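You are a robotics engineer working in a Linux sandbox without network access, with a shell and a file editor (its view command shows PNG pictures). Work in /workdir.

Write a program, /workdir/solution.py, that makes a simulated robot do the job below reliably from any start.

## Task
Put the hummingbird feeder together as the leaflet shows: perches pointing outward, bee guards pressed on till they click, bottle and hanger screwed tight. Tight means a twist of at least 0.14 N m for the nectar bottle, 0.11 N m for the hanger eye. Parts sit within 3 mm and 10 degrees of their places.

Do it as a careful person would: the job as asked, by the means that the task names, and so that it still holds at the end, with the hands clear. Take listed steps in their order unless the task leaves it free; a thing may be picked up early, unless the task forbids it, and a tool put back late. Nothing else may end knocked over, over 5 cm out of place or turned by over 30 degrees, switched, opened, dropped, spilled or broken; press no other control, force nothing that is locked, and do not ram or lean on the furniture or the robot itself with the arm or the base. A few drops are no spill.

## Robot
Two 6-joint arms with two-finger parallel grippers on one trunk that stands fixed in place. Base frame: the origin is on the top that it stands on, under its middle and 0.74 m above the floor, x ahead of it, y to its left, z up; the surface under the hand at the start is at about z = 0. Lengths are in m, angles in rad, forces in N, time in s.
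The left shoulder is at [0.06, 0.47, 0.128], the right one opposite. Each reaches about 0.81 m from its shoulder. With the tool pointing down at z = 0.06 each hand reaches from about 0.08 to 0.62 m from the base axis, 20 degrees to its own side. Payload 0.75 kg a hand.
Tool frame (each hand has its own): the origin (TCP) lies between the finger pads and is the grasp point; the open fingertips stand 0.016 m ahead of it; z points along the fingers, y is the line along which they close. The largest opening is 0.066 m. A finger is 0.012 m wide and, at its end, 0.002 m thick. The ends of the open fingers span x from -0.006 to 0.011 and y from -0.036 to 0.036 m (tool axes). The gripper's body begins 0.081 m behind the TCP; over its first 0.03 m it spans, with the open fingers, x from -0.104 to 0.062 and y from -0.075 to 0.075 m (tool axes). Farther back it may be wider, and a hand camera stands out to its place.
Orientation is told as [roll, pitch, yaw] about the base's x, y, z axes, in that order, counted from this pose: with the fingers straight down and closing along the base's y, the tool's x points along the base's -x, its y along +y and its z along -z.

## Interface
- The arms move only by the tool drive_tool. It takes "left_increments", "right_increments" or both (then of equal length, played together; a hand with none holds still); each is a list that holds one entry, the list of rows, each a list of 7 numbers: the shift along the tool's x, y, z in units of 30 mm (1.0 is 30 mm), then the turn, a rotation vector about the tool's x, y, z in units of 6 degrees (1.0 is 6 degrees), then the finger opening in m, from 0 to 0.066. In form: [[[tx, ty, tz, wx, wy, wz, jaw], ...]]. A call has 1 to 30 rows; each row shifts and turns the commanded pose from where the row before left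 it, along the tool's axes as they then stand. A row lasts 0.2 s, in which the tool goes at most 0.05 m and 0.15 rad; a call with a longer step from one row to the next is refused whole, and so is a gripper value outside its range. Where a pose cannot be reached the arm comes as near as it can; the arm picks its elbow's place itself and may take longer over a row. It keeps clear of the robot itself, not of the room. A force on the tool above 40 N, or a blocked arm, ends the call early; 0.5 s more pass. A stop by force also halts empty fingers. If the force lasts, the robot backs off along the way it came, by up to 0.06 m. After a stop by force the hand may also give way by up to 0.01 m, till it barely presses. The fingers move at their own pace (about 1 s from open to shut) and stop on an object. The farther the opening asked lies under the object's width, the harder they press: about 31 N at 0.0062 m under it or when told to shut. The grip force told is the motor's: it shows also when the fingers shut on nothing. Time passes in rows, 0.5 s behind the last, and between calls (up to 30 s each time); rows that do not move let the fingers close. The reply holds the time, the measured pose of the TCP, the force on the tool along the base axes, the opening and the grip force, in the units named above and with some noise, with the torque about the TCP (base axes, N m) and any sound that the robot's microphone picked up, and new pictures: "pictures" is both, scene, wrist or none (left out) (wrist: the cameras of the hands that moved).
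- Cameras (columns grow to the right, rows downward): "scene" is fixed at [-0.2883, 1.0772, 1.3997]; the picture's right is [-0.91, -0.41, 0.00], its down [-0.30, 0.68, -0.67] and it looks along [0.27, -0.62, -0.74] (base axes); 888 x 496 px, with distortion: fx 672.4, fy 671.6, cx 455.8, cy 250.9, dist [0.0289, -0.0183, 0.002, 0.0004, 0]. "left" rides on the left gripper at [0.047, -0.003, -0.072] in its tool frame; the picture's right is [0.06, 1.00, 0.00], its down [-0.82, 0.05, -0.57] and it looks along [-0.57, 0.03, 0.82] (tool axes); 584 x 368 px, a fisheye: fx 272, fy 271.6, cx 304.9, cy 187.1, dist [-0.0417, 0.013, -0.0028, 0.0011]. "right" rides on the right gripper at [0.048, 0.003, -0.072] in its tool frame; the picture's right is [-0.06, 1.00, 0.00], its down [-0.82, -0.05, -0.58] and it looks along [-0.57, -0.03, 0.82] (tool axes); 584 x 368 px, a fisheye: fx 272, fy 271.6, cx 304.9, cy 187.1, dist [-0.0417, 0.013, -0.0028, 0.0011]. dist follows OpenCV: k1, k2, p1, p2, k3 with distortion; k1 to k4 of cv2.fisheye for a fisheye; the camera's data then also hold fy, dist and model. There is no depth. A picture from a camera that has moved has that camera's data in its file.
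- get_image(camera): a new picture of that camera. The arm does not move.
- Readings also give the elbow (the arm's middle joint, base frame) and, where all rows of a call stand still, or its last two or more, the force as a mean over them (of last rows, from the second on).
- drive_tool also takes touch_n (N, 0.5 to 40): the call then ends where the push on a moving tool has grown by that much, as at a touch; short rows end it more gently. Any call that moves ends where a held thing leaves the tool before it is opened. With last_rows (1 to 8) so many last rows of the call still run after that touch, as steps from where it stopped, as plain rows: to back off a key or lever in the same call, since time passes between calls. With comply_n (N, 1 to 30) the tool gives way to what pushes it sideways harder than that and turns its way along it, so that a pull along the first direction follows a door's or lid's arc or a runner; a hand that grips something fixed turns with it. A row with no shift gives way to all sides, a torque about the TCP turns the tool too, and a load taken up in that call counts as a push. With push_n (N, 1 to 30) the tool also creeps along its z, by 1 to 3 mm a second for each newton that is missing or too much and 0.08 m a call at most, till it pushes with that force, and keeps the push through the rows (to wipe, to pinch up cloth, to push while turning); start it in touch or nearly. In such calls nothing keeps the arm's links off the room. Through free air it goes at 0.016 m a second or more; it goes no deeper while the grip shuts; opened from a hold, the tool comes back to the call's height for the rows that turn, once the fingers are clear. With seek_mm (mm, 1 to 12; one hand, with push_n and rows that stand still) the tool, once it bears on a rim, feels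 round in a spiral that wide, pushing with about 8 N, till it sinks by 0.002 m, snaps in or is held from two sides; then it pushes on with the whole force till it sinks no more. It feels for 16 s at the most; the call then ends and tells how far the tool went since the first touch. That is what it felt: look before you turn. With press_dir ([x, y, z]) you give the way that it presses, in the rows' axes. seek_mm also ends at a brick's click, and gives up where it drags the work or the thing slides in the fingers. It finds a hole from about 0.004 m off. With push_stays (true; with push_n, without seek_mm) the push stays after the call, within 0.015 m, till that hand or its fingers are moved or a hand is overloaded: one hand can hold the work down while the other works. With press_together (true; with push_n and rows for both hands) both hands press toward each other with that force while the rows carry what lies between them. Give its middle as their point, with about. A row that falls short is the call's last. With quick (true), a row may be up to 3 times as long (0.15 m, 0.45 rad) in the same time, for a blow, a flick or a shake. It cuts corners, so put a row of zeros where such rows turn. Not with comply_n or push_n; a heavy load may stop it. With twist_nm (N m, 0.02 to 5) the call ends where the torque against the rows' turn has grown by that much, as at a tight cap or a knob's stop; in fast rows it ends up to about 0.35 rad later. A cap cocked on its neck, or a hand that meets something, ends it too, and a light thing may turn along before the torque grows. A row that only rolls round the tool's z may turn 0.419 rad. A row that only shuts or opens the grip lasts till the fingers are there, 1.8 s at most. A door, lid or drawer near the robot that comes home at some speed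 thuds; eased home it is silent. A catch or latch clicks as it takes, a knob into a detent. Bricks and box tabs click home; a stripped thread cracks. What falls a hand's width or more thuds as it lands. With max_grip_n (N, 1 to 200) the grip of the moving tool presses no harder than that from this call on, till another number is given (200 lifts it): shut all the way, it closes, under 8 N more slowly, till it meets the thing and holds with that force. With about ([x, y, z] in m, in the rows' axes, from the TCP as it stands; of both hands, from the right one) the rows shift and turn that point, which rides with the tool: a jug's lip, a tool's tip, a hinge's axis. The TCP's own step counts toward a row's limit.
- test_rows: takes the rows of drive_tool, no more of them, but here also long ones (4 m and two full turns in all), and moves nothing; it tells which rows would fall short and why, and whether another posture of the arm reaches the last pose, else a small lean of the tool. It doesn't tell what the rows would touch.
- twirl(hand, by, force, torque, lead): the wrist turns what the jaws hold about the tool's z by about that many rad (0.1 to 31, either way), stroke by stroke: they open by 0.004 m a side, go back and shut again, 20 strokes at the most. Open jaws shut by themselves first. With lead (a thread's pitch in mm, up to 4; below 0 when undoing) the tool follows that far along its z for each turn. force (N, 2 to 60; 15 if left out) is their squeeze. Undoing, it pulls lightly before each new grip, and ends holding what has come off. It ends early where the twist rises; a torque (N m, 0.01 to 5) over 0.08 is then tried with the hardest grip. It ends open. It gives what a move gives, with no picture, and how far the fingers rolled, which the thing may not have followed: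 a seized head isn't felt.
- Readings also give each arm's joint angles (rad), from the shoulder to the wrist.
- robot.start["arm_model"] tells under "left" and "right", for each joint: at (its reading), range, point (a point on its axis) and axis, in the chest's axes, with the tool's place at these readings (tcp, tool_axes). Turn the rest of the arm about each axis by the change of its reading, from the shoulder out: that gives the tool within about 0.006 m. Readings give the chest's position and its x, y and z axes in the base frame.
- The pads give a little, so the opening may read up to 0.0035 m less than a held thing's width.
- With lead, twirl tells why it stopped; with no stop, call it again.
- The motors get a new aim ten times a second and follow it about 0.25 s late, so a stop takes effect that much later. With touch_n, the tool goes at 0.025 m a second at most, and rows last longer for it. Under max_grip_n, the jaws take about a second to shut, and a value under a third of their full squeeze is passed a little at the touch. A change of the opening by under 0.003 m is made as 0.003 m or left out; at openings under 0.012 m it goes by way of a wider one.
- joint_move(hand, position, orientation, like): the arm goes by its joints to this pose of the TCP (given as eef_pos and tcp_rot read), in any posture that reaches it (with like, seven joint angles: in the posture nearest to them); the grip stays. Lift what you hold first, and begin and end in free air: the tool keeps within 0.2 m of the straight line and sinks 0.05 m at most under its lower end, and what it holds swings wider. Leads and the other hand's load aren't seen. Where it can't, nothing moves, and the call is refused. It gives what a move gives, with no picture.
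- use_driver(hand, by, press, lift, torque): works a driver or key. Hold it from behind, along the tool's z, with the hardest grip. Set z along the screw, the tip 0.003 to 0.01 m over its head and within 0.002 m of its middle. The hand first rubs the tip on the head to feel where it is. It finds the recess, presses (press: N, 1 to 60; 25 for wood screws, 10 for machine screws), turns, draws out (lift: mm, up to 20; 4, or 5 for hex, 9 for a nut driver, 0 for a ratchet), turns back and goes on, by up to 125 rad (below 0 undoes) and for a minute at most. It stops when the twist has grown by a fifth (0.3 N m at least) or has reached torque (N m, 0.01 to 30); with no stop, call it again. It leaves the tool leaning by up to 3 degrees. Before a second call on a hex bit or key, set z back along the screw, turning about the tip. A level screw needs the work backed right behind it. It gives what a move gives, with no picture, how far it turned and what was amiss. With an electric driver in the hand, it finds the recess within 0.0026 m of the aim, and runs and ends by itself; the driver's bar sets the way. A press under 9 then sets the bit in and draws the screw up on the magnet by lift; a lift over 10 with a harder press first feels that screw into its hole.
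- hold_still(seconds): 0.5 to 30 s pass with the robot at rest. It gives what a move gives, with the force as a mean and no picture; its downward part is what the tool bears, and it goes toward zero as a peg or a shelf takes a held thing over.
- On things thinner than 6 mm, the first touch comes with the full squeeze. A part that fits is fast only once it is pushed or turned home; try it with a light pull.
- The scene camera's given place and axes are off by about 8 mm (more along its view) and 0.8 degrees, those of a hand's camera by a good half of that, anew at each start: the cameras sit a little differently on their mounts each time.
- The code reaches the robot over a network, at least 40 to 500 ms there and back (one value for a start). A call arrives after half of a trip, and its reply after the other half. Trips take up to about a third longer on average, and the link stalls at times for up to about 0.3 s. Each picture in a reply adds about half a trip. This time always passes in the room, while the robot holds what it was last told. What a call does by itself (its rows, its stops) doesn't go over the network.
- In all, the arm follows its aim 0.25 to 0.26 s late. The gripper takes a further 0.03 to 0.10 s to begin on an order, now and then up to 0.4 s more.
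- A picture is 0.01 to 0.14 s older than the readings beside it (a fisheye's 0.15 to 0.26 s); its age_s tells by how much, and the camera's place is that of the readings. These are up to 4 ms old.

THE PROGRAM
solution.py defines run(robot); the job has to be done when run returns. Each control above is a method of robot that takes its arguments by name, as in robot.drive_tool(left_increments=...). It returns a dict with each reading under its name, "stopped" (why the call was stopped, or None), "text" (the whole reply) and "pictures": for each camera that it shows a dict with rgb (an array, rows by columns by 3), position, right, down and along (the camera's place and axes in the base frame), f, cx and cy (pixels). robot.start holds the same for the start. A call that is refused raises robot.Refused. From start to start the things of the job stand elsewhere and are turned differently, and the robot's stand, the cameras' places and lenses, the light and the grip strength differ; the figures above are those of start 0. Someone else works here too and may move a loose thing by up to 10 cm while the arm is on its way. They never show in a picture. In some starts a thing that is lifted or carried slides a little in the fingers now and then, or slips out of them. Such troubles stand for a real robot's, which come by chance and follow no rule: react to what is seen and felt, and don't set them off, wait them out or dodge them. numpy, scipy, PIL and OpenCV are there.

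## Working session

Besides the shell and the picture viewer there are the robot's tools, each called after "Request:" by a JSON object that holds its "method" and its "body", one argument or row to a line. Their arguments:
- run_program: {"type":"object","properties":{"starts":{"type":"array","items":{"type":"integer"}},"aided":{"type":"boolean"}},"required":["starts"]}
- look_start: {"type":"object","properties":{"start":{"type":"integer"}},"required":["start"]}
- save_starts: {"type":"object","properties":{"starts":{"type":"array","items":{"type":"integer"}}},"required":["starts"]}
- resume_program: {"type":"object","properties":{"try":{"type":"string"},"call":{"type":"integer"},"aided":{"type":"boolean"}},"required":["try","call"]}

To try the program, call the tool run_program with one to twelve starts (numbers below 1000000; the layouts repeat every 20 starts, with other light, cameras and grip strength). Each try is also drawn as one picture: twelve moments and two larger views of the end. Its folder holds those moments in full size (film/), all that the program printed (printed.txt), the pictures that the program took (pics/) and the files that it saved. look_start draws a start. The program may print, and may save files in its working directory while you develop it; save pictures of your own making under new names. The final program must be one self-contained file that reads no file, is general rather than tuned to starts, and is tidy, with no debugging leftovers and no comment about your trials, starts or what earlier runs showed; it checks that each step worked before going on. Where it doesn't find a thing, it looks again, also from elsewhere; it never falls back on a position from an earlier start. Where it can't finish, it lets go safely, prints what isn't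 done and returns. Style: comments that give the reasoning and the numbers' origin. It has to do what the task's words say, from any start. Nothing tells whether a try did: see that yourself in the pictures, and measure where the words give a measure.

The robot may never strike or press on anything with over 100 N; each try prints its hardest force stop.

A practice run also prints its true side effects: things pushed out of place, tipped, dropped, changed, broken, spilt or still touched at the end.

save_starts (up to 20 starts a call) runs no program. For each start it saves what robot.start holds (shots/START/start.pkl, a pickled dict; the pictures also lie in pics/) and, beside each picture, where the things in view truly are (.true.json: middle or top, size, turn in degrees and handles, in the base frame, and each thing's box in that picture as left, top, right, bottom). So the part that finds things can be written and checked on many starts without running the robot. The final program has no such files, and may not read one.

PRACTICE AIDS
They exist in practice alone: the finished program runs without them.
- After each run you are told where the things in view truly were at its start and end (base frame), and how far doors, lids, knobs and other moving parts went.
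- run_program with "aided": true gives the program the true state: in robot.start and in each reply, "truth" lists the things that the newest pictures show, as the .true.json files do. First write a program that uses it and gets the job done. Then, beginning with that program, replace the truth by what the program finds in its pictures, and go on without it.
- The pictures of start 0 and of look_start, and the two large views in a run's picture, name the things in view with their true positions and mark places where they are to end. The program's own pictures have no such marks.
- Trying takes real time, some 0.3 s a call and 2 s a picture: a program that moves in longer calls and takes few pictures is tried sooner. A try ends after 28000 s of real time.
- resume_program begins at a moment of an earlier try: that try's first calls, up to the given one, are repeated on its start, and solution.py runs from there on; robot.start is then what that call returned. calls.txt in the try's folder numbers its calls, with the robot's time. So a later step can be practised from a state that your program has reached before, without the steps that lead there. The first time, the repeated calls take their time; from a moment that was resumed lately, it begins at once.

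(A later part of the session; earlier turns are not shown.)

```bash
cd /workdir && wc -l src/* && cat src/90_job*
```

```text
    85 src/10_geometry.py
    75 src/20_kinematics.py
   280 src/30_vision.py
    54 src/35_hand.py
   162 src/40_models.py
    87 src/50_calibration.py
   119 src/55_view.py
   190 src/60_arm.py
   224 src/65_world.py
   213 src/70_motion.py
   231 src/80_handling.py
   586 src/90_job.py
  2306 total


# ---------------------------------------------------------------------------
# The job.
# ---------------------------------------------------------------------------

KEEP_CLEAR = 0.125      # round the basin's middle: the perches reach to 114 mm
ATTEMPTS = 7            # at each step
ROLL = 2.8              # the wrist's way to either side in a stroke
BOSS_TOP = 24.3 * MM    # on the moat

# loose and home: the part's height on its base before and after screwing;
# tight: the twist that the task asks for.
Thread = collections.namedtuple("Thread", "grips loose home pitch tight")
THREADS = {BOTTLE: Thread(BY_CAP, 40 * MM, 32 * MM, 3.7 * MM, 0.14),
           EYE: Thread(BY_RING, BOSS_TOP + 6.6 * MM, BOSS_TOP, 1 * MM, 0.11)}


def on_spokes(radius, height, yaws):
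    return np.array([spoke @ shift(radius, 0, height) @ turn("z", yaw * DEG) for spoke in SPOKES for yaw in yaws])


def on_axis(height):
    return np.array([shift(z=height) @ turn("z", yaw * DEG) for yaw in ROUND])


# What each part goes onto, its poses there, the grips that serve, and how
# high it is held over them first; in the order of the leaflet.
Seats = collections.namedtuple("Seats", "base poses grips lift")
SEATS = {FLOWER: Seats(BASIN, on_spokes(PORT, 28 * MM, range(0, 360, 20)), FLOWER.grips, 0.03),
         GUARD: Seats(BASIN, on_spokes(PORT, 33 * MM, ROUND), GUARD.grips, 0.03),
         PERCH: Seats(BASIN, on_spokes(PEG, 4.5 * MM, [0]), by_hub(), 0.03),
         BOTTLE: Seats(BASIN, on_axis(THREADS[BOTTLE].loose), BOTTLE.grips, 0.03),
         MOAT: Seats(BOTTLE, on_axis(CAP_TOP), MOAT.grips, STUD_TOP - CAP_TOP + 0.02),
         EYE: Seats(MOAT, on_axis(THREADS[EYE].loose), BY_NUT, 0.02)}
# The heights in the finished feeder.
LEVELS = dict(zip((BASIN, BOTTLE, MOAT, EYE), np.cumsum([0, THREADS[BOTTLE].home, CAP_TOP, BOSS_TOP])))


class Assembler(Handler):
    def __init__(self, robot):
        super().__init__(robot)
        self.site = None
        self.surveyed = self.ready = self.inspected = False
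        self.running = {kind: [] for kind in THREADS}   # the twists read while a thread ran free

    @property
    def basin(self):
        return self.world.basin

    def next_step(self):
        """The first step of the leaflet that is not done, going by the map."""
        if not self.surveyed:
            return self.start
        if not self.ready or (norm(self.basin.pose[:2, 3] - self.site[:2, 3]) > 0.025 and not self.world.mounted(BOTTLE)):
            return self.set_up_basin
        steps = [(FLOWER, self.add_flower, None), (GUARD, self.add_guard, self.press_guard),
                 (PERCH, self.add_perch, None), (BOTTLE, self.add_bottle, self.tighten_bottle),
                 (MOAT, self.add_moat, None), (EYE, self.add_eye, self.tighten_eye)]
        if self.world.mounted(BOTTLE):
            steps[2:] = steps[3:] + [(PERCH, self.refit_perch, None)]
        for kind, add, fasten in steps:
            if fasten and not all(thing.fast for thing in self.world.mounted(kind)):
                return fasten
            if len(self.world.mounted(kind)) < kind.count:
                return add
        return None if self.inspected else self.inspect

    def undone(self):
        return [f"{kind.count - done} {kind.name}" for kind in SEATS
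                for done in [sum(thing.fast or kind not in (GUARD, *THREADS) for thing in self.world.mounted(kind))]
                if done < kind.count]

    def work(self):
        """Do step after step, putting things in order again after each failed attempt."""
        for _ in range(70):
            try:
                if self.attempt:
                    self.recover()
                step = self.next_step()
                if step is None:
                    return
                log("STEP", step.__name__, now(self))  #D
                step()
                self.attempt = 0
                save(self, "s%03d_%s" % (CALLS[0], step.__name__), False)  #D
            except Exception as trouble:
                log("TROUBLE", trouble if isinstance(trouble, Trouble) else traceback.format_exc(), now(self)); print("T%d:" % now(self), repr(trouble)[8:70], end="; "); save(self, "t%03d" % CALLS[0], False)  #D
                TROUBLES.append(trouble)  #D
                if len(TROUBLES) > 5 or now(self) > 3000: raise  #D
                self.attempt += 1
                if self.attempt == ATTEMPTS:
                    raise

    def start(self):
        self.survey()
        if self.basin is None:
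            raise Trouble("the basin is not to be found")
        self.surveyed = True

    def empty_hands(self):
        for arm in self.arms:
            if arm.push:
                arm.bear_down(0)
            if arm.held and not arm.gripping:
                self.world.forget(arm.held)
                arm.held = None
            if arm.held:
                self.put_down(arm, self.nearest_rest(arm, arm.held))
            elif arm.reply[arm.hand + "_grip_force"] > 3:
                arm.set_jaw(arm.opening + 0.02)

    def recover(self):
        """Empty the hands, and find what has gone from its place on the map."""
        # Someone may have moved the feeder by 10 cm; till it is seen again, it gets a wide berth.
        self.berth = 0.1 * len(self.world.mounted(BOTTLE))
        self.empty_hands()
        if self.surveyed:
            self.review()
            if self.world.lost_at is not None and not self.world.complete():
                self.check_seats(self.glance(self.world.lost_at, 0.16))
            self.search(self.world.complete, self.world.lost_at)

    def glance(self, point, distance=0.22, arms=None):
        view = self.look_at(point, distance, arms)
        if view:
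            self.world.update(view)
        return view

    def review(self):
        """Look the feeder over: where it stands, and what is on its seats."""
        for arm in sorted(self.arms, key=lambda arm: norm(arm.pose[:3, 3] - self.basin.middle)):
            self.basin.range = np.inf
            view = self.glance(self.basin.middle + [0, 0, 0.05 * len(self.world.mounted(BOTTLE))], arms=[arm])
            log("review", arm.hand, view and self.basin.view is view, self.basin.pose[:3, 3] * 1e3, view and snap("review", view))  #D
            if view and self.basin.view is view:
                self.berth = 0.0
                self.check_seats(view)
                if self.world.complete() and not any(thing.doubts for thing in self.world.things):
                    break
        self.berth = 0.0

    def check_seats(self, view):
        """Bring the map up to date with what a view shows on the feeder."""
        world = self.world
        for kind in SEATS if view else ():
            # What is fast cannot come off, nor can what lies under it.
            covered = any(cover.fast for cover in world.mounted({FLOWER: GUARD, MOAT: EYE}.get(kind)))
            for thing in [thing for thing in world.mounted(kind) if not (thing.fast or covered)]:
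                colouring = world.colouring(view, thing)
                if colouring >= 0 and self.seated(view, thing):
                    thing.view, thing.doubts = view, 0
                elif colouring >= 0:
                    # Over the basin, a red part's place looks red without it.
                    thing.doubts += 2 if colouring < 0.15 else kind.colour is red and self.basin.view is view
                    log("  doubt", kind.name, thing.doubts, "colouring %.2f" % colouring)  #D
                    if thing.doubts > 1:
                        world.forget(thing)
            base, seats = self.vacant(kind)
            for seat in seats:
                # A part that has gone missing may have fallen right into place.
                spin = heading(seat) - np.arctan2(seat[1, 3], seat[0, 3])
                if len(world.all(kind)) < kind.count and abs(wrap(spin)) <= kind.period / 2 + 1e-6 and any(
                        np.allclose(seat, free) for free in self.vacant(kind)[1]):
                    thing = Thing(kind, seat)
                    thing.parent, thing.view = base, view
                    if self.seated(view, thing, 0.7):
                        world.things.append(thing)

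    def inspect(self):
        """The perches only stand on their pegs, so at the end each has to be seen there again."""
        for perch in self.world.mounted(PERCH):
            perch.view = None
        self.review()
        for perch in self.world.mounted(PERCH):
            used = []
            while perch.view is None and perch in self.world.things and len(used) < 3:
                view = self.look_at(perch.middle, 0.18, unlike=used)
                used.append(view.camera[:3, 3] if view else np.zeros(3))
                if view and self.measure(self.basin, view):
                    self.check_seats(view)
        self.inspected = True

    def lay_aside(self, thing, depth=0):
        """Move a part to a free spot from which it can go on to its seat, if need
        be by way of one more such spot. If it is hemmed in, its neighbour goes first."""
        seats, goals = SEATS[thing.kind], self.resting_poses(thing)
        ends = self.site @ shift(z=LEVELS[seats.base]) @ (self.vacant(thing.kind)[1] if seats.base is BASIN else seats.poses)
        onward = self.prospect(goals, ends, seats.grips, seats.lift)
        onward = np.minimum(onward, 12 + self.prospect(goals, goals[np.argsort(onward)[:24]], thing.kind.grips))
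        extra = np.minimum(onward, 40) + 3 * norm(goals[:, :3, 3] - thing.middle)
        if self.plan(thing, goals, extra):
            return self.shift_to(thing, goals, extra)
        apart = {other: gaps(other.kind.hull, apply(inv(other.pose), thing.middle)) for other in self.world.things
                 if other.kind in SEATS and other.parent is None and other is not thing}
        if depth == 2 or min(apart.values(), default=1) > 0.1:
            raise Trouble(f"the {thing.kind.name} cannot be got at")
        return self.lay_aside(min(apart, key=apart.get), depth + 1)

    def in_the_way(self, site):
        """The loose things that lie where the feeder or the fingers will be."""
        return [thing for thing in self.world.things if thing.parent is None and thing.kind is not BASIN
                and norm(apply(thing.pose, thing.kind.cloud)[:, :2] - site[:2, 3]).min()
                < (KEEP_CLEAR - 0.02 if thing.kind in (FLOWER, GUARD) else KEEP_CLEAR)]

    def choose_site(self):
        """A place for the basin where both hands reach all of it from above,
        with its pegs on the diagonals, and little to be cleared away."""
        def cost(site):
            reach = [norm(site[:2, 3] - SHOULDER[hand][:2]) for hand in HANDS]
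            blocking = [{BLOCK: 100, BOTTLE: 1.5}.get(thing.kind, 0.5) for thing in self.in_the_way(site)]
            return sum(blocking) + 4000 * (max(reach[0] - 0.505, 0) ** 2 + max(reach[1] - 0.49, 0) ** 2)

        self.site = min((on_table(x, y, np.pi / 4) for x in np.arange(0.21, 0.3, 0.01)
                         for y in np.arange(-0.05, 0.031, 0.01)), key=cost)
        log("site", self.site[:2, 3], [t.kind.name for t in self.in_the_way(self.site)])  #D

    def clear_site(self):
        for _ in self.world.things:
            for thing in [thing for thing in self.in_the_way(self.site) if thing.kind is not BLOCK][:1]:
                self.lay_aside(thing)

    def set_up_basin(self):
        basin = self.basin
        self.choose_site()
        self.clear_site()
        if norm(basin.pose[:2, 3] - self.site[:2, 3]) > 0.012 or abs(wrap(heading(basin.pose) - np.pi / 4, np.pi / 2)) > 0.15:
            self.shift_to(basin, np.array([self.site @ spoke for spoke in SPOKES]))
        if not self.ready:
            # Closer views at the site make the calibration best where it matters.
            self.calibration.places.append(np.r_[basin.pose[:2, 3], heading(basin.pose)])
            for arm in self.arms:
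                self.calibrate(arm, 6, (0.16, 0.2, 0.26))
            basin.local, self.ready = on_table(*self.calibration.places[-1]), True
            for thing in self.world.things:
                thing.range = np.inf

    def keep_on_axis(self, thing, pose):
        """Note the pose of the basin or of a part over its middle: the whole
        feeder creeps along with a part that is worked on."""
        self.basin.local = frame(p=(pose - self.basin.pose)[:3, 3] * [1, 1, 0]) @ self.basin.levelled
        thing.attach(thing.parent, pose)

    def measure(self, thing, view):
        """Measure the basin or a part on it anew, so that it is known in the
        same picture as what the hand holds. False if too little of it shows."""
        shape, pose = thing.kind.close, thing.pose
        others = self.world.before(view, apply(pose, shape.middle), shape.radius, thing)
        if len(shape.mesh.outline(view.picture, inv(view.camera) @ pose, view.covers(others))["pixels"]) < 70:
            return False
        middle = frame(p=apply(pose, shape.middle))
        first = thing.levelled if thing is self.basin else middle @ turn("z", heading(pose)) @ frame(p=-shape.middle)
        spread = np.r_[4 * MM, 4 * MM, 3 * MM, 0.01, 0.01, {BASIN: 0.04, EYE: 0.2}.get(thing.kind, 0.001)]
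        axes = np.eye(3)
        if thing.fast or thing.kind is MOAT:
            # Its height is known, which keeps one rim from being taken for another.
            first[2, 3], spread[2], axes = LEVELS[thing.kind], 0.25 * MM, axes[:2]
        fits = []
        for guess in [first, pose] + [frame(p=sign * 4 * MM * axis) @ first for axis in axes for sign in (1, -1)]:
            fits.append(view.fit(shape, guess, spread, others, reaches=(10, 7, 5, 3, 2, 2)))
            if fits[-1].share > 0.78:
                break
        if thing is self.basin and max(fit.share for fit in fits) < 0.65:
            fits += self.world.seek_basin(view)
        most = max(fit.count for fit in fits)
        fit = max(fits, key=lambda fit: fit.share + fit.inner / 2 - (fit.count < most / 2))
        log("  see", thing.kind.name, "share %.2f %.2f n %d tries %d" % (fit.share, fit.inner, fit.count, len(fits)), "z %.1f" % (fit.place[2, 3] * 1e3), "tilt", (fit.place[2, :2] * 1e3).round(), "d", (apply(fit.place, shape.middle) - middle[:3, 3]).round(4) * 1e3, snap("see", view, [fit]))  #D
        if fit.share < 0.5:
            raise Trouble(f"the {thing.kind.name} is not where it was")
        self.keep_on_axis(thing, fit.place)
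        thing.view = view
        if norm((thing.pose - pose)[:2, 3]) > 0.025:
            raise Trouble(f"the {thing.kind.name} has been moved")
        return True

    def take_for(self, kind):
        """Take a part so that it can be put on a vacant seat. If it lies out of
< truncated lines 292-311 >
...d part over its seat, just clear of what it goes onto,
        and return the tool's pose with the part home. The first look is taken
        that far aside, so that the part does not hide the seat."""
        thing = arm.held

        def home():
            return base.pose @ seat @ inv(thing.local)

        view = self.travel(arm, shift(z=entry + 16 * MM) @ home() @ shift(-aside), look=True)
        while aside and not self.measure(base, view):
            if norm((arm.target - home())[:2, 3]) > 0.07:
                raise Trouble(f"the {base.kind.name} is not to be seen")
            view = arm.follow(arm.line(arm.target @ shift(-0.012)), look=True)
        for attempt in range(6):
            self.check_held(arm, view)
            if not aside:
                self.measure(base, view)
            off = (inv(base.pose @ seat) @ thing.pose)[:3, 3]
            log("  line up", off * 1e3)  #D
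            if attempt and norm(off[:2]) < (0.6 + 0.1 * attempt) * MM:
                break
            arm.follow(arm.line(shift(z=entry + 13 * MM) @ home(), 0.01))
            arm.settle(shift(z=entry + 5 * MM) @ home(), thing.local[:3, 3])
            view = arm.follow([], look=True)
        return home()

    def lower_onto(self, arm, base, seat, entry, short=0.0, grope=0.7 * MM, aside=0.0):
        """Slide the held part down to its seat, or to that much above it.
        Where it stands on the rim instead, places that far round are tried."""
        for attempt in range(5):
            tried = shift(*(grope * (attempt > 1) * turn("z", 2.4 * attempt)[:3, 0])) @ seat
            home = self.line_up(arm, base, tried, entry, aside)
            for height in sorted({max(entry - 6 * MM, short - 2 * MM), short - 2 * MM}, reverse=True):
                arm.follow(arm.line(shift(z=height) @ home, 2 * MM), rest=3)
                above = arm.pose[2, 3] - home[2, 3]
                log("  down", (arm.pose[:3, 3] - home[:3, 3]) * 1e3, arm.reply[arm.hand + "_wrist_force"])  #D
                if above > max(height, short) + 3.2 * MM:
                    break
            else:
                return
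            log("  BLOCKED")  #D
            arm.follow(arm.line(shift(z=entry + 14 * MM) @ home, 4 * MM))
        raise Trouble(f"the {arm.held.kind.name} does not go on")

    def press_home(self, arm, pushes):
        """Bear down ever harder till it clicks, or the fingers slide."""
        clicks, level = arm.clicks, arm.pose[2, 3]
        for push in pushes:
            arm.bear_down(push)
            log("  press", push, (arm.pose[:3, 3] - arm.target[:3, 3]) * 1e3, arm.reply[arm.hand + "_wrist_force"])  #D
            if arm.clicks > clicks or arm.pose[2, 3] < level - 4 * MM:
                break
        arm.bear_down(0)

    def seated(self, view, thing, share=0.5):
        """Whether a picture shows a part on the seat where the map has it."""
        kind = thing.kind
        others = self.world.before(view, thing.middle, kind.radius, thing)
        fit = view.fit(kind.close, thing.pose, np.r_[2 * MM, 2 * MM, 3 * MM, 0.1, 0.1, 0.2], others)
        off = inv(thing.pose) @ fit.place
        miss = apply(off, kind.close.middle) - kind.close.middle
        log("  seated", kind.name, "share %.2f %.2f n %d" % (fit.share, fit.inner, fit.count), miss * 1e3, np.degrees(untwist(off)[3:]).round(1), snap("seated", view, [fit]))  #D
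        # A thread may be partly screwed down; a guard stands proud till it is pressed.
        low, high = {GUARD: (-3, 6), BOTTLE: (-11, 3), EYE: (-10, 3), MOAT: (-4, 4)}.get(kind, (-3, 3))
        # The dark moat shows little of its outline against the fingers.
        return (fit.share > share - 0.15 * (kind is MOAT) and fit.count > 8 and norm(miss[:2]) < 3 * MM
                and low * MM < miss[2] < high * MM and off[2, 2] > np.cos(12 * DEG))

    def leave(self, arm, base, seat, rise=HOVER):
        """Let go of a part, and check that it sits on its seat."""
        thing = arm.held
        view = self.let_go(arm, base, rise)
        thing.local = seat @ turn("z", heading(inv(seat) @ thing.local) * (thing.kind is not PERCH))
        self.measure(self.basin, view)
        if not (thing.fast or self.seated(view, thing)):
            self.world.forget(thing)
            raise Trouble(f"the {thing.kind.name} is not on its seat")

    def vacant(self, kind):
        """What a part of that kind goes onto, and the seats there that have none yet."""
        base_kind, seats = SEATS[kind][:2]
        bases = [self.basin] if base_kind is BASIN else self.world.mounted(base_kind)
        taken = [thing.local[:3, 3] for thing in self.world.mounted(kind)]
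        return (bases[0] if bases else None,
                np.array([seat for seat in seats if bases and all(norm(seat[:3, 3] - point) > 0.02 for point in taken)]))

    def add_flower(self):
        arm, base, seat = self.take_for(FLOWER)
        self.lower_onto(arm, base, seat, PORT_TOP - seat[2, 3])
        self.leave(arm, base, seat)

    def add_guard(self):
        arm, base, seat = self.take_for(GUARD)
        clicks = arm.clicks
        self.lower_onto(arm, base, seat, PORT_TOP - seat[2, 3], short=1.5 * MM)
        if arm.clicks == clicks:
            self.press_home(arm, (6, 11, 16, 21))
        arm.held.fast = arm.clicks > clicks
        self.leave(arm, base, seat)

    def press_guard(self):
        """Press a guard that has not been heard to click with the shut fingertips."""
        guard = next(thing for thing in self.world.mounted(GUARD) if not thing.fast)
        tools, options = guard.pose @ ON_TOP.tool, []
        for arm in self.arms:
            q, cost = self.effort(arm, tools, HOVER)
            options += [(cost[k] + 0.2 * norm(q[k] - arm.goal) + self.whim(len(q))[k], arm, tools[k]) for k in np.nonzero(np.isfinite(cost))[0]
                        if self.world.clearance(arm, arm_balls(arm.hand, q[k], finger_balls(8 * MM)), [guard], alone=True) > 0]
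        if not options:
            raise Trouble("no way to press a bee guard")
        _, arm, tool = min(options, key=lambda option: option[0])
        tool = inv(guard.pose) @ tool
        self.park(self.other(arm))
        arm.jaw = 0.04
        self.measure(self.basin, self.travel(arm, shift(z=0.03) @ guard.pose @ tool, look=True))
        arm.set_jaw(5 * MM)
        arm.settle(shift(z=9 * MM) @ guard.pose @ tool)
        clicks = arm.clicks
        arm.follow(arm.line(guard.pose @ tool, 2 * MM), rest=2)
        if arm.clicks == clicks:
            # A push fit takes 25 N at the most, and 40 N would stop the arm.
            self.press_home(arm, (6, 11, 16, 21, 25, 28))
        # One that has borne the whole push and is down on its flower had clicked before.
        guard.fast = arm.clicks > clicks or abs((inv(guard.pose @ tool) @ arm.pose)[2, 3]) < 2.5 * MM
        arm.move([0, 0, 0.03])
        if not guard.fast:
            raise Trouble("a bee guard does not click")

    def add_perch(self):
        self.site = self.basin.levelled
        self.clear_site()
        arm, base, seat = self.take_for(PERCH)
        self.lower_onto(arm, base, seat, PEG_TOP - seat[2, 3])
        self.leave(arm, base, seat)

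    def refit_perch(self):
        """Put back a perch that has come off. Beside the bottle the hand gets only at
        a peg that faces away from the mast, so the feeder is turned by its eye first."""
        basin, eye, arm = self.basin, self.world.mounted(EYE)[0], self.arms[1]
        angle = (heading(basin.pose @ self.vacant(PERCH)[1][0]) - 0.4) % (2 * np.pi)
        if abs(wrap(angle)) > 0.9:
            self.site = basin.levelled
            with contextlib.suppress(Trouble):
                self.clear_site()
            self.empty_hands()
            self.regrip(arm, eye)
            angle = min(angle, ROLL - SIDE[arm.hand] * arm.goal[5])
            for _ in range(3):
                arm.follow(arm.line(arm.target @ turn("z", angle / 3)))
            basin.local = basin.levelled @ turn("z", -angle)
            arm.set_jaw(WIDEST)
            self.review()
        self.add_perch()

    def add_bottle(self):
        """Stand the bottle on the start of the collar's thread."""
        # The hand that holds the bottle cannot see the collar, so it looks before.
        view = self.look_at(self.basin.middle, 0.18, self.arms[1:])
        if not (view and self.measure(self.basin, view)):
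            raise Trouble("the collar is not to be seen")
        arm, base, seat = self.take_for(BOTTLE)
        self.lower_onto(arm, base, seat, COLLAR_TOP - seat[2, 3], grope=2.8 * MM)
        self.let_go(arm, base)

    def add_moat(self):
        arm, base, seat = self.take_for(MOAT)
        self.lower_onto(arm, base, seat, STUD_TOP - CAP_TOP, aside=0.034)
        self.leave(arm, base, seat, rise=0.03)

    def add_eye(self):
        arm, base, _ = self.take_for(EYE)
        eye, seats = arm.held, SEATS[EYE].poses
        seat = seats[self.wound_back(arm, base.pose @ seats @ inv(eye.local))]
        self.lower_onto(arm, base, seat, STUD_TOP - CAP_TOP - seat[2, 3], grope=1.5 * MM)
        # The eye would not stand on the stud by itself, so it is started before it is let go.
        eye.attach(base, eye.pose)
        arm.held = None
        self.stroke(arm, eye, push=8)

    def wound_back(self, arm, tools):
        """Which of the tool poses leaves the wrist the longest way clockwise."""
        roll = SIDE[arm.hand] * inverse(arm.hand, tools)[:, 5]
        if np.isnan(roll).all():
            raise Trouble(f"the {arm.hand} arm cannot reach the top of the feeder")
        return np.argmin(np.where(roll > -ROLL, roll, np.inf))

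    def regrip(self, arm, thing):
        """Open, go back and take a part that stands on its thread anew."""
        def tool():
            tools = on_table(*thing.pose[:2, 3], heading(thing.pose)) @ shift(z=thing.pose[2, 3]) @ grips.tool
            return tools[self.wound_back(arm, tools)]

        grips = THREADS[thing.kind].grips
        if norm((inv(thing.pose @ grips.tool[0]) @ arm.pose)[:3, 3]) < 0.025 and arm.pose[2, 2] < -0.98:
            arm.follow(arm.line(shift(z=thing.pose[2, 3] + grips.tool[0, 2, 3] + 8 * MM - arm.target[2, 3]) @ arm.target))
            arm.set_jaw(WIDEST)
            arm.anchor()
        else:
            self.park(self.other(arm))
            arm.jaw = WIDEST
            self.measure(thing, self.travel(arm, shift(z=0.04) @ tool(), look=True))
        path = arm.sweep(arm.goal, inverse(arm.hand, shift(z=10 * MM) @ tool()))
        self.measure(thing, arm.follow(np.r_[path, arm.approach(shift(z=5 * MM) @ tool(), 5 * MM)[2:]], look=True))
        arm.settle(tool(), np.zeros(3), 0.8 * MM, tries=3)
        arm.set_jaw(grips.width[0] - SQUEEZE)
        log("  regrip", arm.opening, arm.reply[arm.hand + "_grip_force"], (inv(arm.pose) @ thing.pose)[:3, 3] * 1e3)  #D
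        if not arm.gripping or abs(arm.opening + 1.5 * MM - grips.width[0]) > 4 * MM:
            arm.set_jaw(WIDEST)
            raise Trouble(f"the grip on the {thing.kind.name} failed")

    def stroke(self, arm, thing, push=14):
        """Turn the gripped part clockwise as far as the wrist goes or till it is
        home, and let go. Returns the twist that it took over that of running free,
        which leaves out the wrist's own friction."""
        def room():
            return ROLL - SIDE[arm.hand] * arm.goal[5]

        thread, running = THREADS[thing.kind], self.running[thing.kind]
        grasp, rises, reached = inv(arm.pose) @ thing.pose, [], 0.0
        # Under the push the hand strays by some 2 mm, which would walk the feeder off its site.
        back = np.clip(0.3 * (self.site - thing.pose)[:2, 3], -2 * MM, 2 * MM)
        while room() > 0.04 and len(rises) < 12 and reached < 2.2 * thread.tight:
            # The push holds the basin on the table: it slips at about 0.02 N m per N.
            if arm.push != push + 4 * bool(rises):
                arm.bear_down(push + 4 * bool(rises), rest=2)
            angle = min(room(), 0.07 if rises else 0.63)
            sunk = min(arm.pose[2, 3] - arm.target[2, 3], 0) - thread.pitch * angle / (4 * np.pi)
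            arm.follow(arm.line(shift(*back, sunk) @ arm.target @ turn("z", angle)), rest=2)
            felt, back = arm.reply[arm.hand + "_wrist_torque"][2], (0, 0)
            rise = felt - np.median(running or [felt])
            log("    roll %.2f z %.1f tq %.2f fz %.0f w %.1f" % (arm.goal[5], arm.pose[2, 3] * 1e3, felt, arm.reply[arm.hand + "_wrist_force"][2], arm.opening * 1e3), tr(arm, thing.kind.name), tr(arm, "basin"))  #D
            # A single reading scatters by 0.03 N m, so three are taken together.
            if rise > 0.1 or reached > 0.08 or len(rises) in (1, 2):
                rises.append(rise)
                reached = max(reached, np.mean(rises[-3:]) * (len(rises) > 2))
            else:
                running.append(felt)
                rises = []
        arm.follow([np.r_[arm.goal[:5], arm.q[5]]])
        arm.bear_down(0)
        self.keep_on_axis(thing, arm.pose @ grasp)
        arm.set_jaw(arm.opening + 0.012)
        return reached

    def tighten(self, thing):
        """Screw a part down, stroke by stroke, till it is tight and at home."""
        thread = THREADS[thing.kind]
        arm = min(self.arms, key=lambda arm: norm(thing.pose[:2, 3] - SHOULDER[arm.hand][:2]) + 0.05 * (arm.hand == "left"))
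        for _ in range(int(2 * (thread.loose - thread.home) / thread.pitch) + 5):
            self.regrip(arm, thing)
            reached = self.stroke(arm, thing)
            log("  reached %.2f" % reached)  #D
            if reached > 1.5 * thread.tight:
                break
        else:
            raise Trouble(f"the {thing.kind.name} does not come tight")
        view = arm.move([0, 0, 0.03], look=True)
        self.measure(thing, view)
        log("  tight at", thing.local[:3, 3] * 1e3)  #D
        if thing.local[2, 3] > (thread.home + thread.loose) / 2:
            raise Trouble(f"the {thing.kind.name} is stuck on its thread")
        thing.fast, thing.local = True, shift(z=thread.home) @ turn("z", heading(thing.local))

    def tighten_bottle(self):
        self.tighten(self.world.mounted(BOTTLE)[0])

    def tighten_eye(self):
        self.tighten(self.world.mounted(EYE)[0])

    def withdraw(self):
        """Leave nothing in the hands, and take them away from the work."""
        for self.attempt in range(3):
            try:
                self.empty_hands()
                for arm in self.arms:
                    self.park(arm)
                return
            except Exception as trouble:
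                print("While withdrawing:", trouble)


def run(robot):
    assembler = Assembler(robot)
    try:
        assembler.work()
    except Exception as trouble:
        print("Giving up:", trouble)
    assembler.withdraw()
    undone = assembler.undone()
    print("Not put on or not fast: " + ", ".join(undone) if undone else "The feeder is together.")
```

```bash
cd /workdir && cat src/80_handling*
```

```text
# ---------------------------------------------------------------------------
# Taking things and putting them somewhere.
# ---------------------------------------------------------------------------

HOVER = 45 * MM         # above a grip, for a close look before the hand goes down
SQUEEZE = 10 * MM       # the jaws are told this much under a width: their full force
LET_GO = 7 * MM         # and this much over it to let go
# How far a held part may be from where it was last seen (tool axes): the
# pads fix it across the jaws, but it can slide and swing between them.
IN_HAND = np.r_[2 * MM, 0.7 * MM, 2 * MM, 0.02, 0.03, 0.04]

Move = collections.namedtuple("Move", "arm grip width opening within goal cost")


class Handler(Scout):
    def effort(self, arm, tools, lift, level=0.17):
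        """Joint angles and cost of tool poses: inf where they or the poses
        that much above are out of reach, or the jaws do not close level."""
        q = inverse(arm.hand, tools)
        lean = np.arccos(np.clip(-tools[..., 2, 2], -1, 1))
        fine = (np.abs(tools[..., 2, 1]) < level) & (lean < 65 * DEG)
        fine &= np.isfinite(strain(inverse(arm.hand, shift(z=lift) @ tools)))
        # The hand's big camera had better keep away from the mast.
        cramped = np.maximum(0.14 - norm(tools[..., :2, :3] @ BODY[19, :3] + tools[..., :2, 3]), 0) / 0.04
        return q, np.where(fine, strain(q) + (lean / (35 * DEG)) ** 2 + cramped ** 2, np.inf)

    def effort_to_take(self, arm, poses, grips):
        tools = poses @ grips.tool
        q, cost = self.effort(arm, tools, HOVER)
        # A camera that looks out nearly level sees too little of what lies there.
        gaze = tools[..., 2, :3] @ self.calibration.mount(arm.hand)[:3, 2]
        return q, cost + grips.cost + 35 * np.maximum(gaze + 0.5, 0)

    def opening_for(self, arm, thing, tool, width, spare):
        """The widest fitting opening with which the hand can come down on a thing."""
        floor = thing.middle[2] - apply(thing.levelled, thing.kind.middle)[2]
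        for more in (26, 18, 12):
            opening = min(width + more * MM, WIDEST)
            balls = np.concatenate([arm_balls(arm.hand, inverse(arm.hand, shift(z=lift) @ tool), finger_balls(opening))
                                    for lift in (0, 15 * MM, HOVER)])
            if self.world.clearance(arm, balls, floor=floor, spare=spare * (more > 12), alone=True) > 0:
                end = inverse(arm.hand, tool)
                above = [self.raised(arm, q, 0.12)[-1] for q in (arm.goal, end)]
                return opening if arm.permits(np.r_[np.linspace(*above, 5), [end]]) else None
        return None

    def plan(self, thing, goals, extra=0.0, grips=None, lift=0.03):
        """The easiest Move that brings a thing to one of the goal poses, which
        cost that much extra; None if there is none."""
        grips, options = grips or thing.kind.grips, []
        for arm in self.arms:
            q, cost = self.effort_to_take(arm, thing.pose, grips)
            cost += 0.1 * norm(q - arm.goal) + self.whim(len(q))
            usable = np.nonzero(np.isfinite(cost))[0]
            ends, total = self.effort(arm, goals[:, None] @ grips.tool[usable], lift)
            total = 1.5 * total + cost[usable] + 0.05 * norm(ends - q[usable]) + np.reshape(extra, (-1, 1))
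            options += [(total[m, n], arm, usable[n], m, ends[m, n]) for m, n in zip(*np.nonzero(np.isfinite(total)))]
        options.sort(key=lambda option: option[0])
        openings, blocked = {}, set()
        for cost, arm, n, m, end in options:
            if (arm, n) not in openings:
                openings[arm, n] = self.opening_for(arm, thing, thing.pose @ grips.tool[n], grips.width[n], 3 * MM)
            # Many grips of a round part end in the same posture.
            if openings[arm, n] and len(blocked) < 3000 and (arm, *np.round(end, 3)) not in blocked:
                balls = arm_balls(arm.hand, end, finger_balls(grips.width[n] + LET_GO))
                if self.world.clearance(arm, balls, ignore=[thing], spare=3 * MM, alone=True) > 0:
                    return Move(arm, grips.tool[n], grips.width[n], openings[arm, n], grips.within, m, cost)
                blocked.add((arm, *np.round(end, 3)))
        return None

    def prospect(self, poses, goals, grips, lift=0.03):
        """For each pose of a part, the cost of bringing it on to the best of the
        goals, going by the arms' reach, the robot, the table and the feeder."""
        site, costs = self.site[:2, 3], []
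        fixed = np.r_[ROBOT, [(*site, KEEP_CLEAR, 0, COLLAR_TOP), (*site, 0.03, 0, 0.23), (*site, 9, -1, 0)]]
        balls = np.r_[BODY[[0, 6, 7, 13, 14, 18, 19, 21, 23]] + [0, 0, 0, 5 * MM], finger_balls(0.04)[[0, 1, 12, 13, 32, 33, 44, 45]]]
        for arm in self.arms:
            picks = poses[:, None] @ grips.tool
            cost = (self.effort_to_take(arm, poses[:, None], grips)[1]
                    + 1.5 * self.effort(arm, goals[:, None] @ grips.tool, lift)[1].min(0))
            fine = np.isfinite(cost)
            points = balls[:, :3] @ picks[fine, :3, :3].transpose(0, 2, 1) + picks[fine, None, :3, 3]
            cost[fine] += np.where((gaps(fixed, points) > balls[:, 3]).all(1), 0, np.inf)
            costs.append(cost.min(1))
        return np.min(costs, 0)

    def take(self, thing, plan):
        """Pick a thing up as plan() says. It is asked anew after each look,
        as the thing may lie otherwise than was thought."""
        view = None
        for _ in range(5):
            move = plan()
            if move is None:
                raise Trouble(f"no way to take the {thing.kind.name}")
            arm, hover = move.arm, shift(z=HOVER) @ thing.pose @ move.grip
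            off = untwist(inv(arm.target) @ hover)
            if view and thing.view is view and view.hand == arm.hand and norm(off[:3]) < 0.02 and norm(off[3:]) < 0.3:
                break
            self.park(self.other(arm))
            arm.jaw = max(move.opening, min(move.width + 0.03, WIDEST))
            view = self.travel(arm, hover, look=True)
            self.world.update(view)
            log("hover", thing.kind.name, arm.hand, "cost %.1f" % move.cost, "q", arm.goal.round(2), thing.view is view, snap("hover", view))  #D
            if thing not in self.world.things:
                raise Trouble(f"the {thing.kind.name} is no longer there")
        else:
            self.world.forget(thing)
            raise Trouble(f"the {thing.kind.name} cannot be made out")
        arm.jaw = move.opening
        arm.follow(arm.line(shift(z=20 * MM) @ thing.pose @ move.grip))
        arm.settle(shift(z=12 * MM) @ thing.pose @ move.grip, within=1.5 * MM)
        # Each picture starts from the same guess, lest errors add up.
        guess, spread = thing.pose, thing.kind.spread * [0.4, 0.4, 0.5, 1, 1, 0.3]
        for _ in range(3):
            arm.settle(thing.pose @ move.grip, within=0.7 * move.within[0], tries=3)
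            view = arm.follow([], look=True)
            others = self.world.before(view, thing.middle, thing.kind.radius, thing)
            fit = view.fit(thing.kind.close, guess, spread, others)
            if fit.share > thing.kind.share:
                thing.local = fit.place
            off = apply(inv(view.tool) @ thing.pose @ move.grip, FINGERTIP) - FINGERTIP
            log("  at grip", "share %.2f" % fit.share, "off", off * 1e3, "lag", (arm.pose[:3, 3] - arm.target[:3, 3]) * 1e3, "z %.1f" % ((thing.middle[2] - apply(thing.levelled, thing.kind.middle)[2]) * 1e3), snap("grip", view, [fit]))  #D
            if fit.share > thing.kind.share and (np.abs(off) < move.within).all():
                break
        else:
            if fit.share < 0.35 or norm(off) > 4 * MM:
                arm.move([0, 0, HOVER])
                raise Trouble(f"the {thing.kind.name} is not between the fingers")
        arm.set_jaw(move.width - SQUEEZE)
        log("  grip", arm.opening, arm.reply[arm.hand + "_grip_force"])  #D
        if not arm.gripping or abs(arm.opening + 1.5 * MM - move.width) > 4 * MM:
            arm.set_jaw(move.opening)
            arm.move([0, 0, HOVER])
            raise Trouble(f"the grip on the {thing.kind.name} failed")
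        # The jaws have pushed the part to their middle.
        across = apply(inv(arm.pose) @ thing.pose @ move.grip, FINGERTIP)[1]
        thing.parent, thing.local, arm.held = arm, shift(y=-across) @ inv(arm.pose) @ thing.pose, thing
        self.check_held(arm, arm.move([0, 0, 18 * MM], 6 * MM, look=True), bare=True)
        return move

    def check_held(self, arm, view, bare=False):
        """Measure how the part sits between the fingers. With the bare table
        behind it, a picture tells that well; elsewhere it counts only where it
        shows plainly that the part has slid."""
        thing, shape = arm.held, arm.held.kind.close
        if not arm.gripping:
            raise Trouble(f"the {thing.kind.name} has slipped out of the fingers")

        def fit_from(x=0, z=0, swing=0):
            guess = frame(p=FINGERTIP + (x * MM, 0, z * MM)) @ turn("y", swing) @ frame(p=-FINGERTIP) @ thing.local
            return view.fit(shape, view.tool @ guess, IN_HAND, axes=view.tool @ frame(p=FINGERTIP), reaches=(5, 3, 2, 2))

        stays = view.traced(shape, view.tool @ thing.local)
        dump("held", view, kind=thing.kind.name, local=thing.local, bare=bare, truth=arm.reply.get("truth"))  #D
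        if stays > 0.75 and not bare:
            log("  held stays %.2f" % stays, truth_of(arm, thing, thing.pose))  #D
            return
        fit = fit_from()
        first = fit  #D
        if fit.share < 0.8:
            slid = max((fit_from(x, z, swing) for swing in ((0, -0.1, 0.1, -0.25, 0.25) if bare else (0,))
                        for x, z in ((0, 0), (-3, 0), (3, 0), (0, 3), (0, -3), (0, 6))), key=lambda f: f.count)
            if slid.count > 1.15 * fit.count + 5:
                fit = slid
        taken = fit.share > 0.5 and (bare or view.traced(shape, fit.place) > stays + 0.25)
        change = untwist(inv(view.tool) @ fit.place @ inv(thing.local)) if fit.count else np.zeros(6)  #D
        log("  held", "bare" if bare else "", "stays %.2f -> %.2f share %.2f %.2f n %d" % (stays, view.traced(shape, fit.place), fit.share, fit.inner, fit.count), "" if fit is first else "from %.2f %d" % (first.share, first.count), "SLID" * bool(taken and not bare), "d", ((apply(inv(view.tool) @ fit.place, shape.middle) - apply(thing.local, shape.middle)) * 1e3).round(1), np.degrees(change[3:]).round(1), truth_of(arm, thing, fit.place), snap("held", view, [fit]))  #D
        if taken:
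            thing.local = inv(view.tool) @ fit.place

    def let_go(self, arm, parent=None, rise=HOVER):
        """Open the jaws, rise, and look at what was left."""
        thing = arm.held
        thing.attach(parent, thing.pose)
        arm.held, thing.range = None, np.inf
        arm.set_jaw(arm.opening + 1.5 * MM + LET_GO)
        arm.move([0, 0, 15 * MM], 5 * MM)
        arm.jaw = min(arm.jaw + 0.02, WIDEST)
        return arm.follow(self.raised(arm, arm.goal, arm.target[2, 3] + rise - 0.035), look=True)

    def put_down(self, arm, goal):
        thing = arm.held
        view = self.travel(arm, shift(z=18 * MM) @ goal @ inv(thing.local), look=True)
        self.check_held(arm, view, bare=True)
        tool = goal @ inv(thing.local)
        arm.settle(shift(z=9 * MM) @ tool, within=1.5 * MM)
        # A little too deep: the soft joints give way, and nothing is dropped.
        arm.follow(arm.line(shift(z=-2 * MM) @ tool, 3 * MM))
        log("  put", (arm.pose[:3, 3] - tool[:3, 3]) * 1e3)  #D
        view = self.let_go(arm)
        self.world.update(view)
        log("  left at", thing.view is view, (thing.pose[:3, 3] - goal[:3, 3]) * 1e3, snap("left", view))  #D

    def resting_poses(self, thing):
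        """Poses in which a thing could lie with room for the fingers round it:
        many near it, and fewer far off."""
        kind, points = thing.kind, CELLS[::2, ::2].reshape(-1, 3)
        room = kind.radius + 0.022
        free = ((gaps(ROBOT, points) > room + 0.04) & (norm(points - self.site[:3, 3]) > KEEP_CLEAR + kind.radius + 0.01)
                & (points[:, 0] < 0.56 - kind.radius) & (points[:, 0] > 0.07) & (np.abs(points[:, 1]) < 0.5))
        for other in self.world.things:
            if other is not thing:
                free &= norm(points[:, :2] - other.middle[:2]) > room + other.kind.radius
        points, spots = points[free], []
        away = norm(points[:, :2] - thing.middle[:2])
        for k in np.argsort(away):
            if len(spots) < 16 and all(norm(points[k] - spot) > 0.03 + 0.2 * away[k] for spot in spots):
                spots.append(points[k])
        if not spots:
            raise Trouble(f"there is no room for the {kind.name}")
        return np.array([on_table(*spot[:2], yaw * DEG) @ frame(p=-apply(rest, kind.middle) * [1, 1, 0]) @ rest
                         for spot in spots for rest in kind.rests for yaw in ROUND[::2]])

    def shift_to(self, thing, goals, extra=0.0):
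        move = self.take(thing, lambda: self.plan(thing, goals, extra))
        self.put_down(move.arm, goals[move.goal])

    def nearest_rest(self, arm, thing):
        """A pose on a free spot in which the hand can leave what it holds; if
        the fingers are in the way, a little above the table."""
        goals = self.resting_poses(thing) if thing.kind is not BASIN else np.array([thing.levelled])
        q, cost = self.effort(arm, goals @ inv(thing.local), 0.03, level=0.5)
        cost += 0.3 * norm(q - arm.goal) + 3 * norm(goals[:, :3, 3] - thing.middle)
        for rise in (0, 4 * MM, 10 * MM, 20 * MM):
            for k in np.argsort(cost)[:np.isfinite(cost).sum()]:
                balls = arm_balls(arm.hand, q[k], finger_balls(arm.opening + LET_GO)) + [0, 0, rise, 0]
                if self.world.clearance(arm, balls, floor=-2 * MM, alone=True) > 0:
                    return shift(z=rise) @ goals[k]
        raise Trouble(f"there is nowhere to put the {thing.kind.name}")
```

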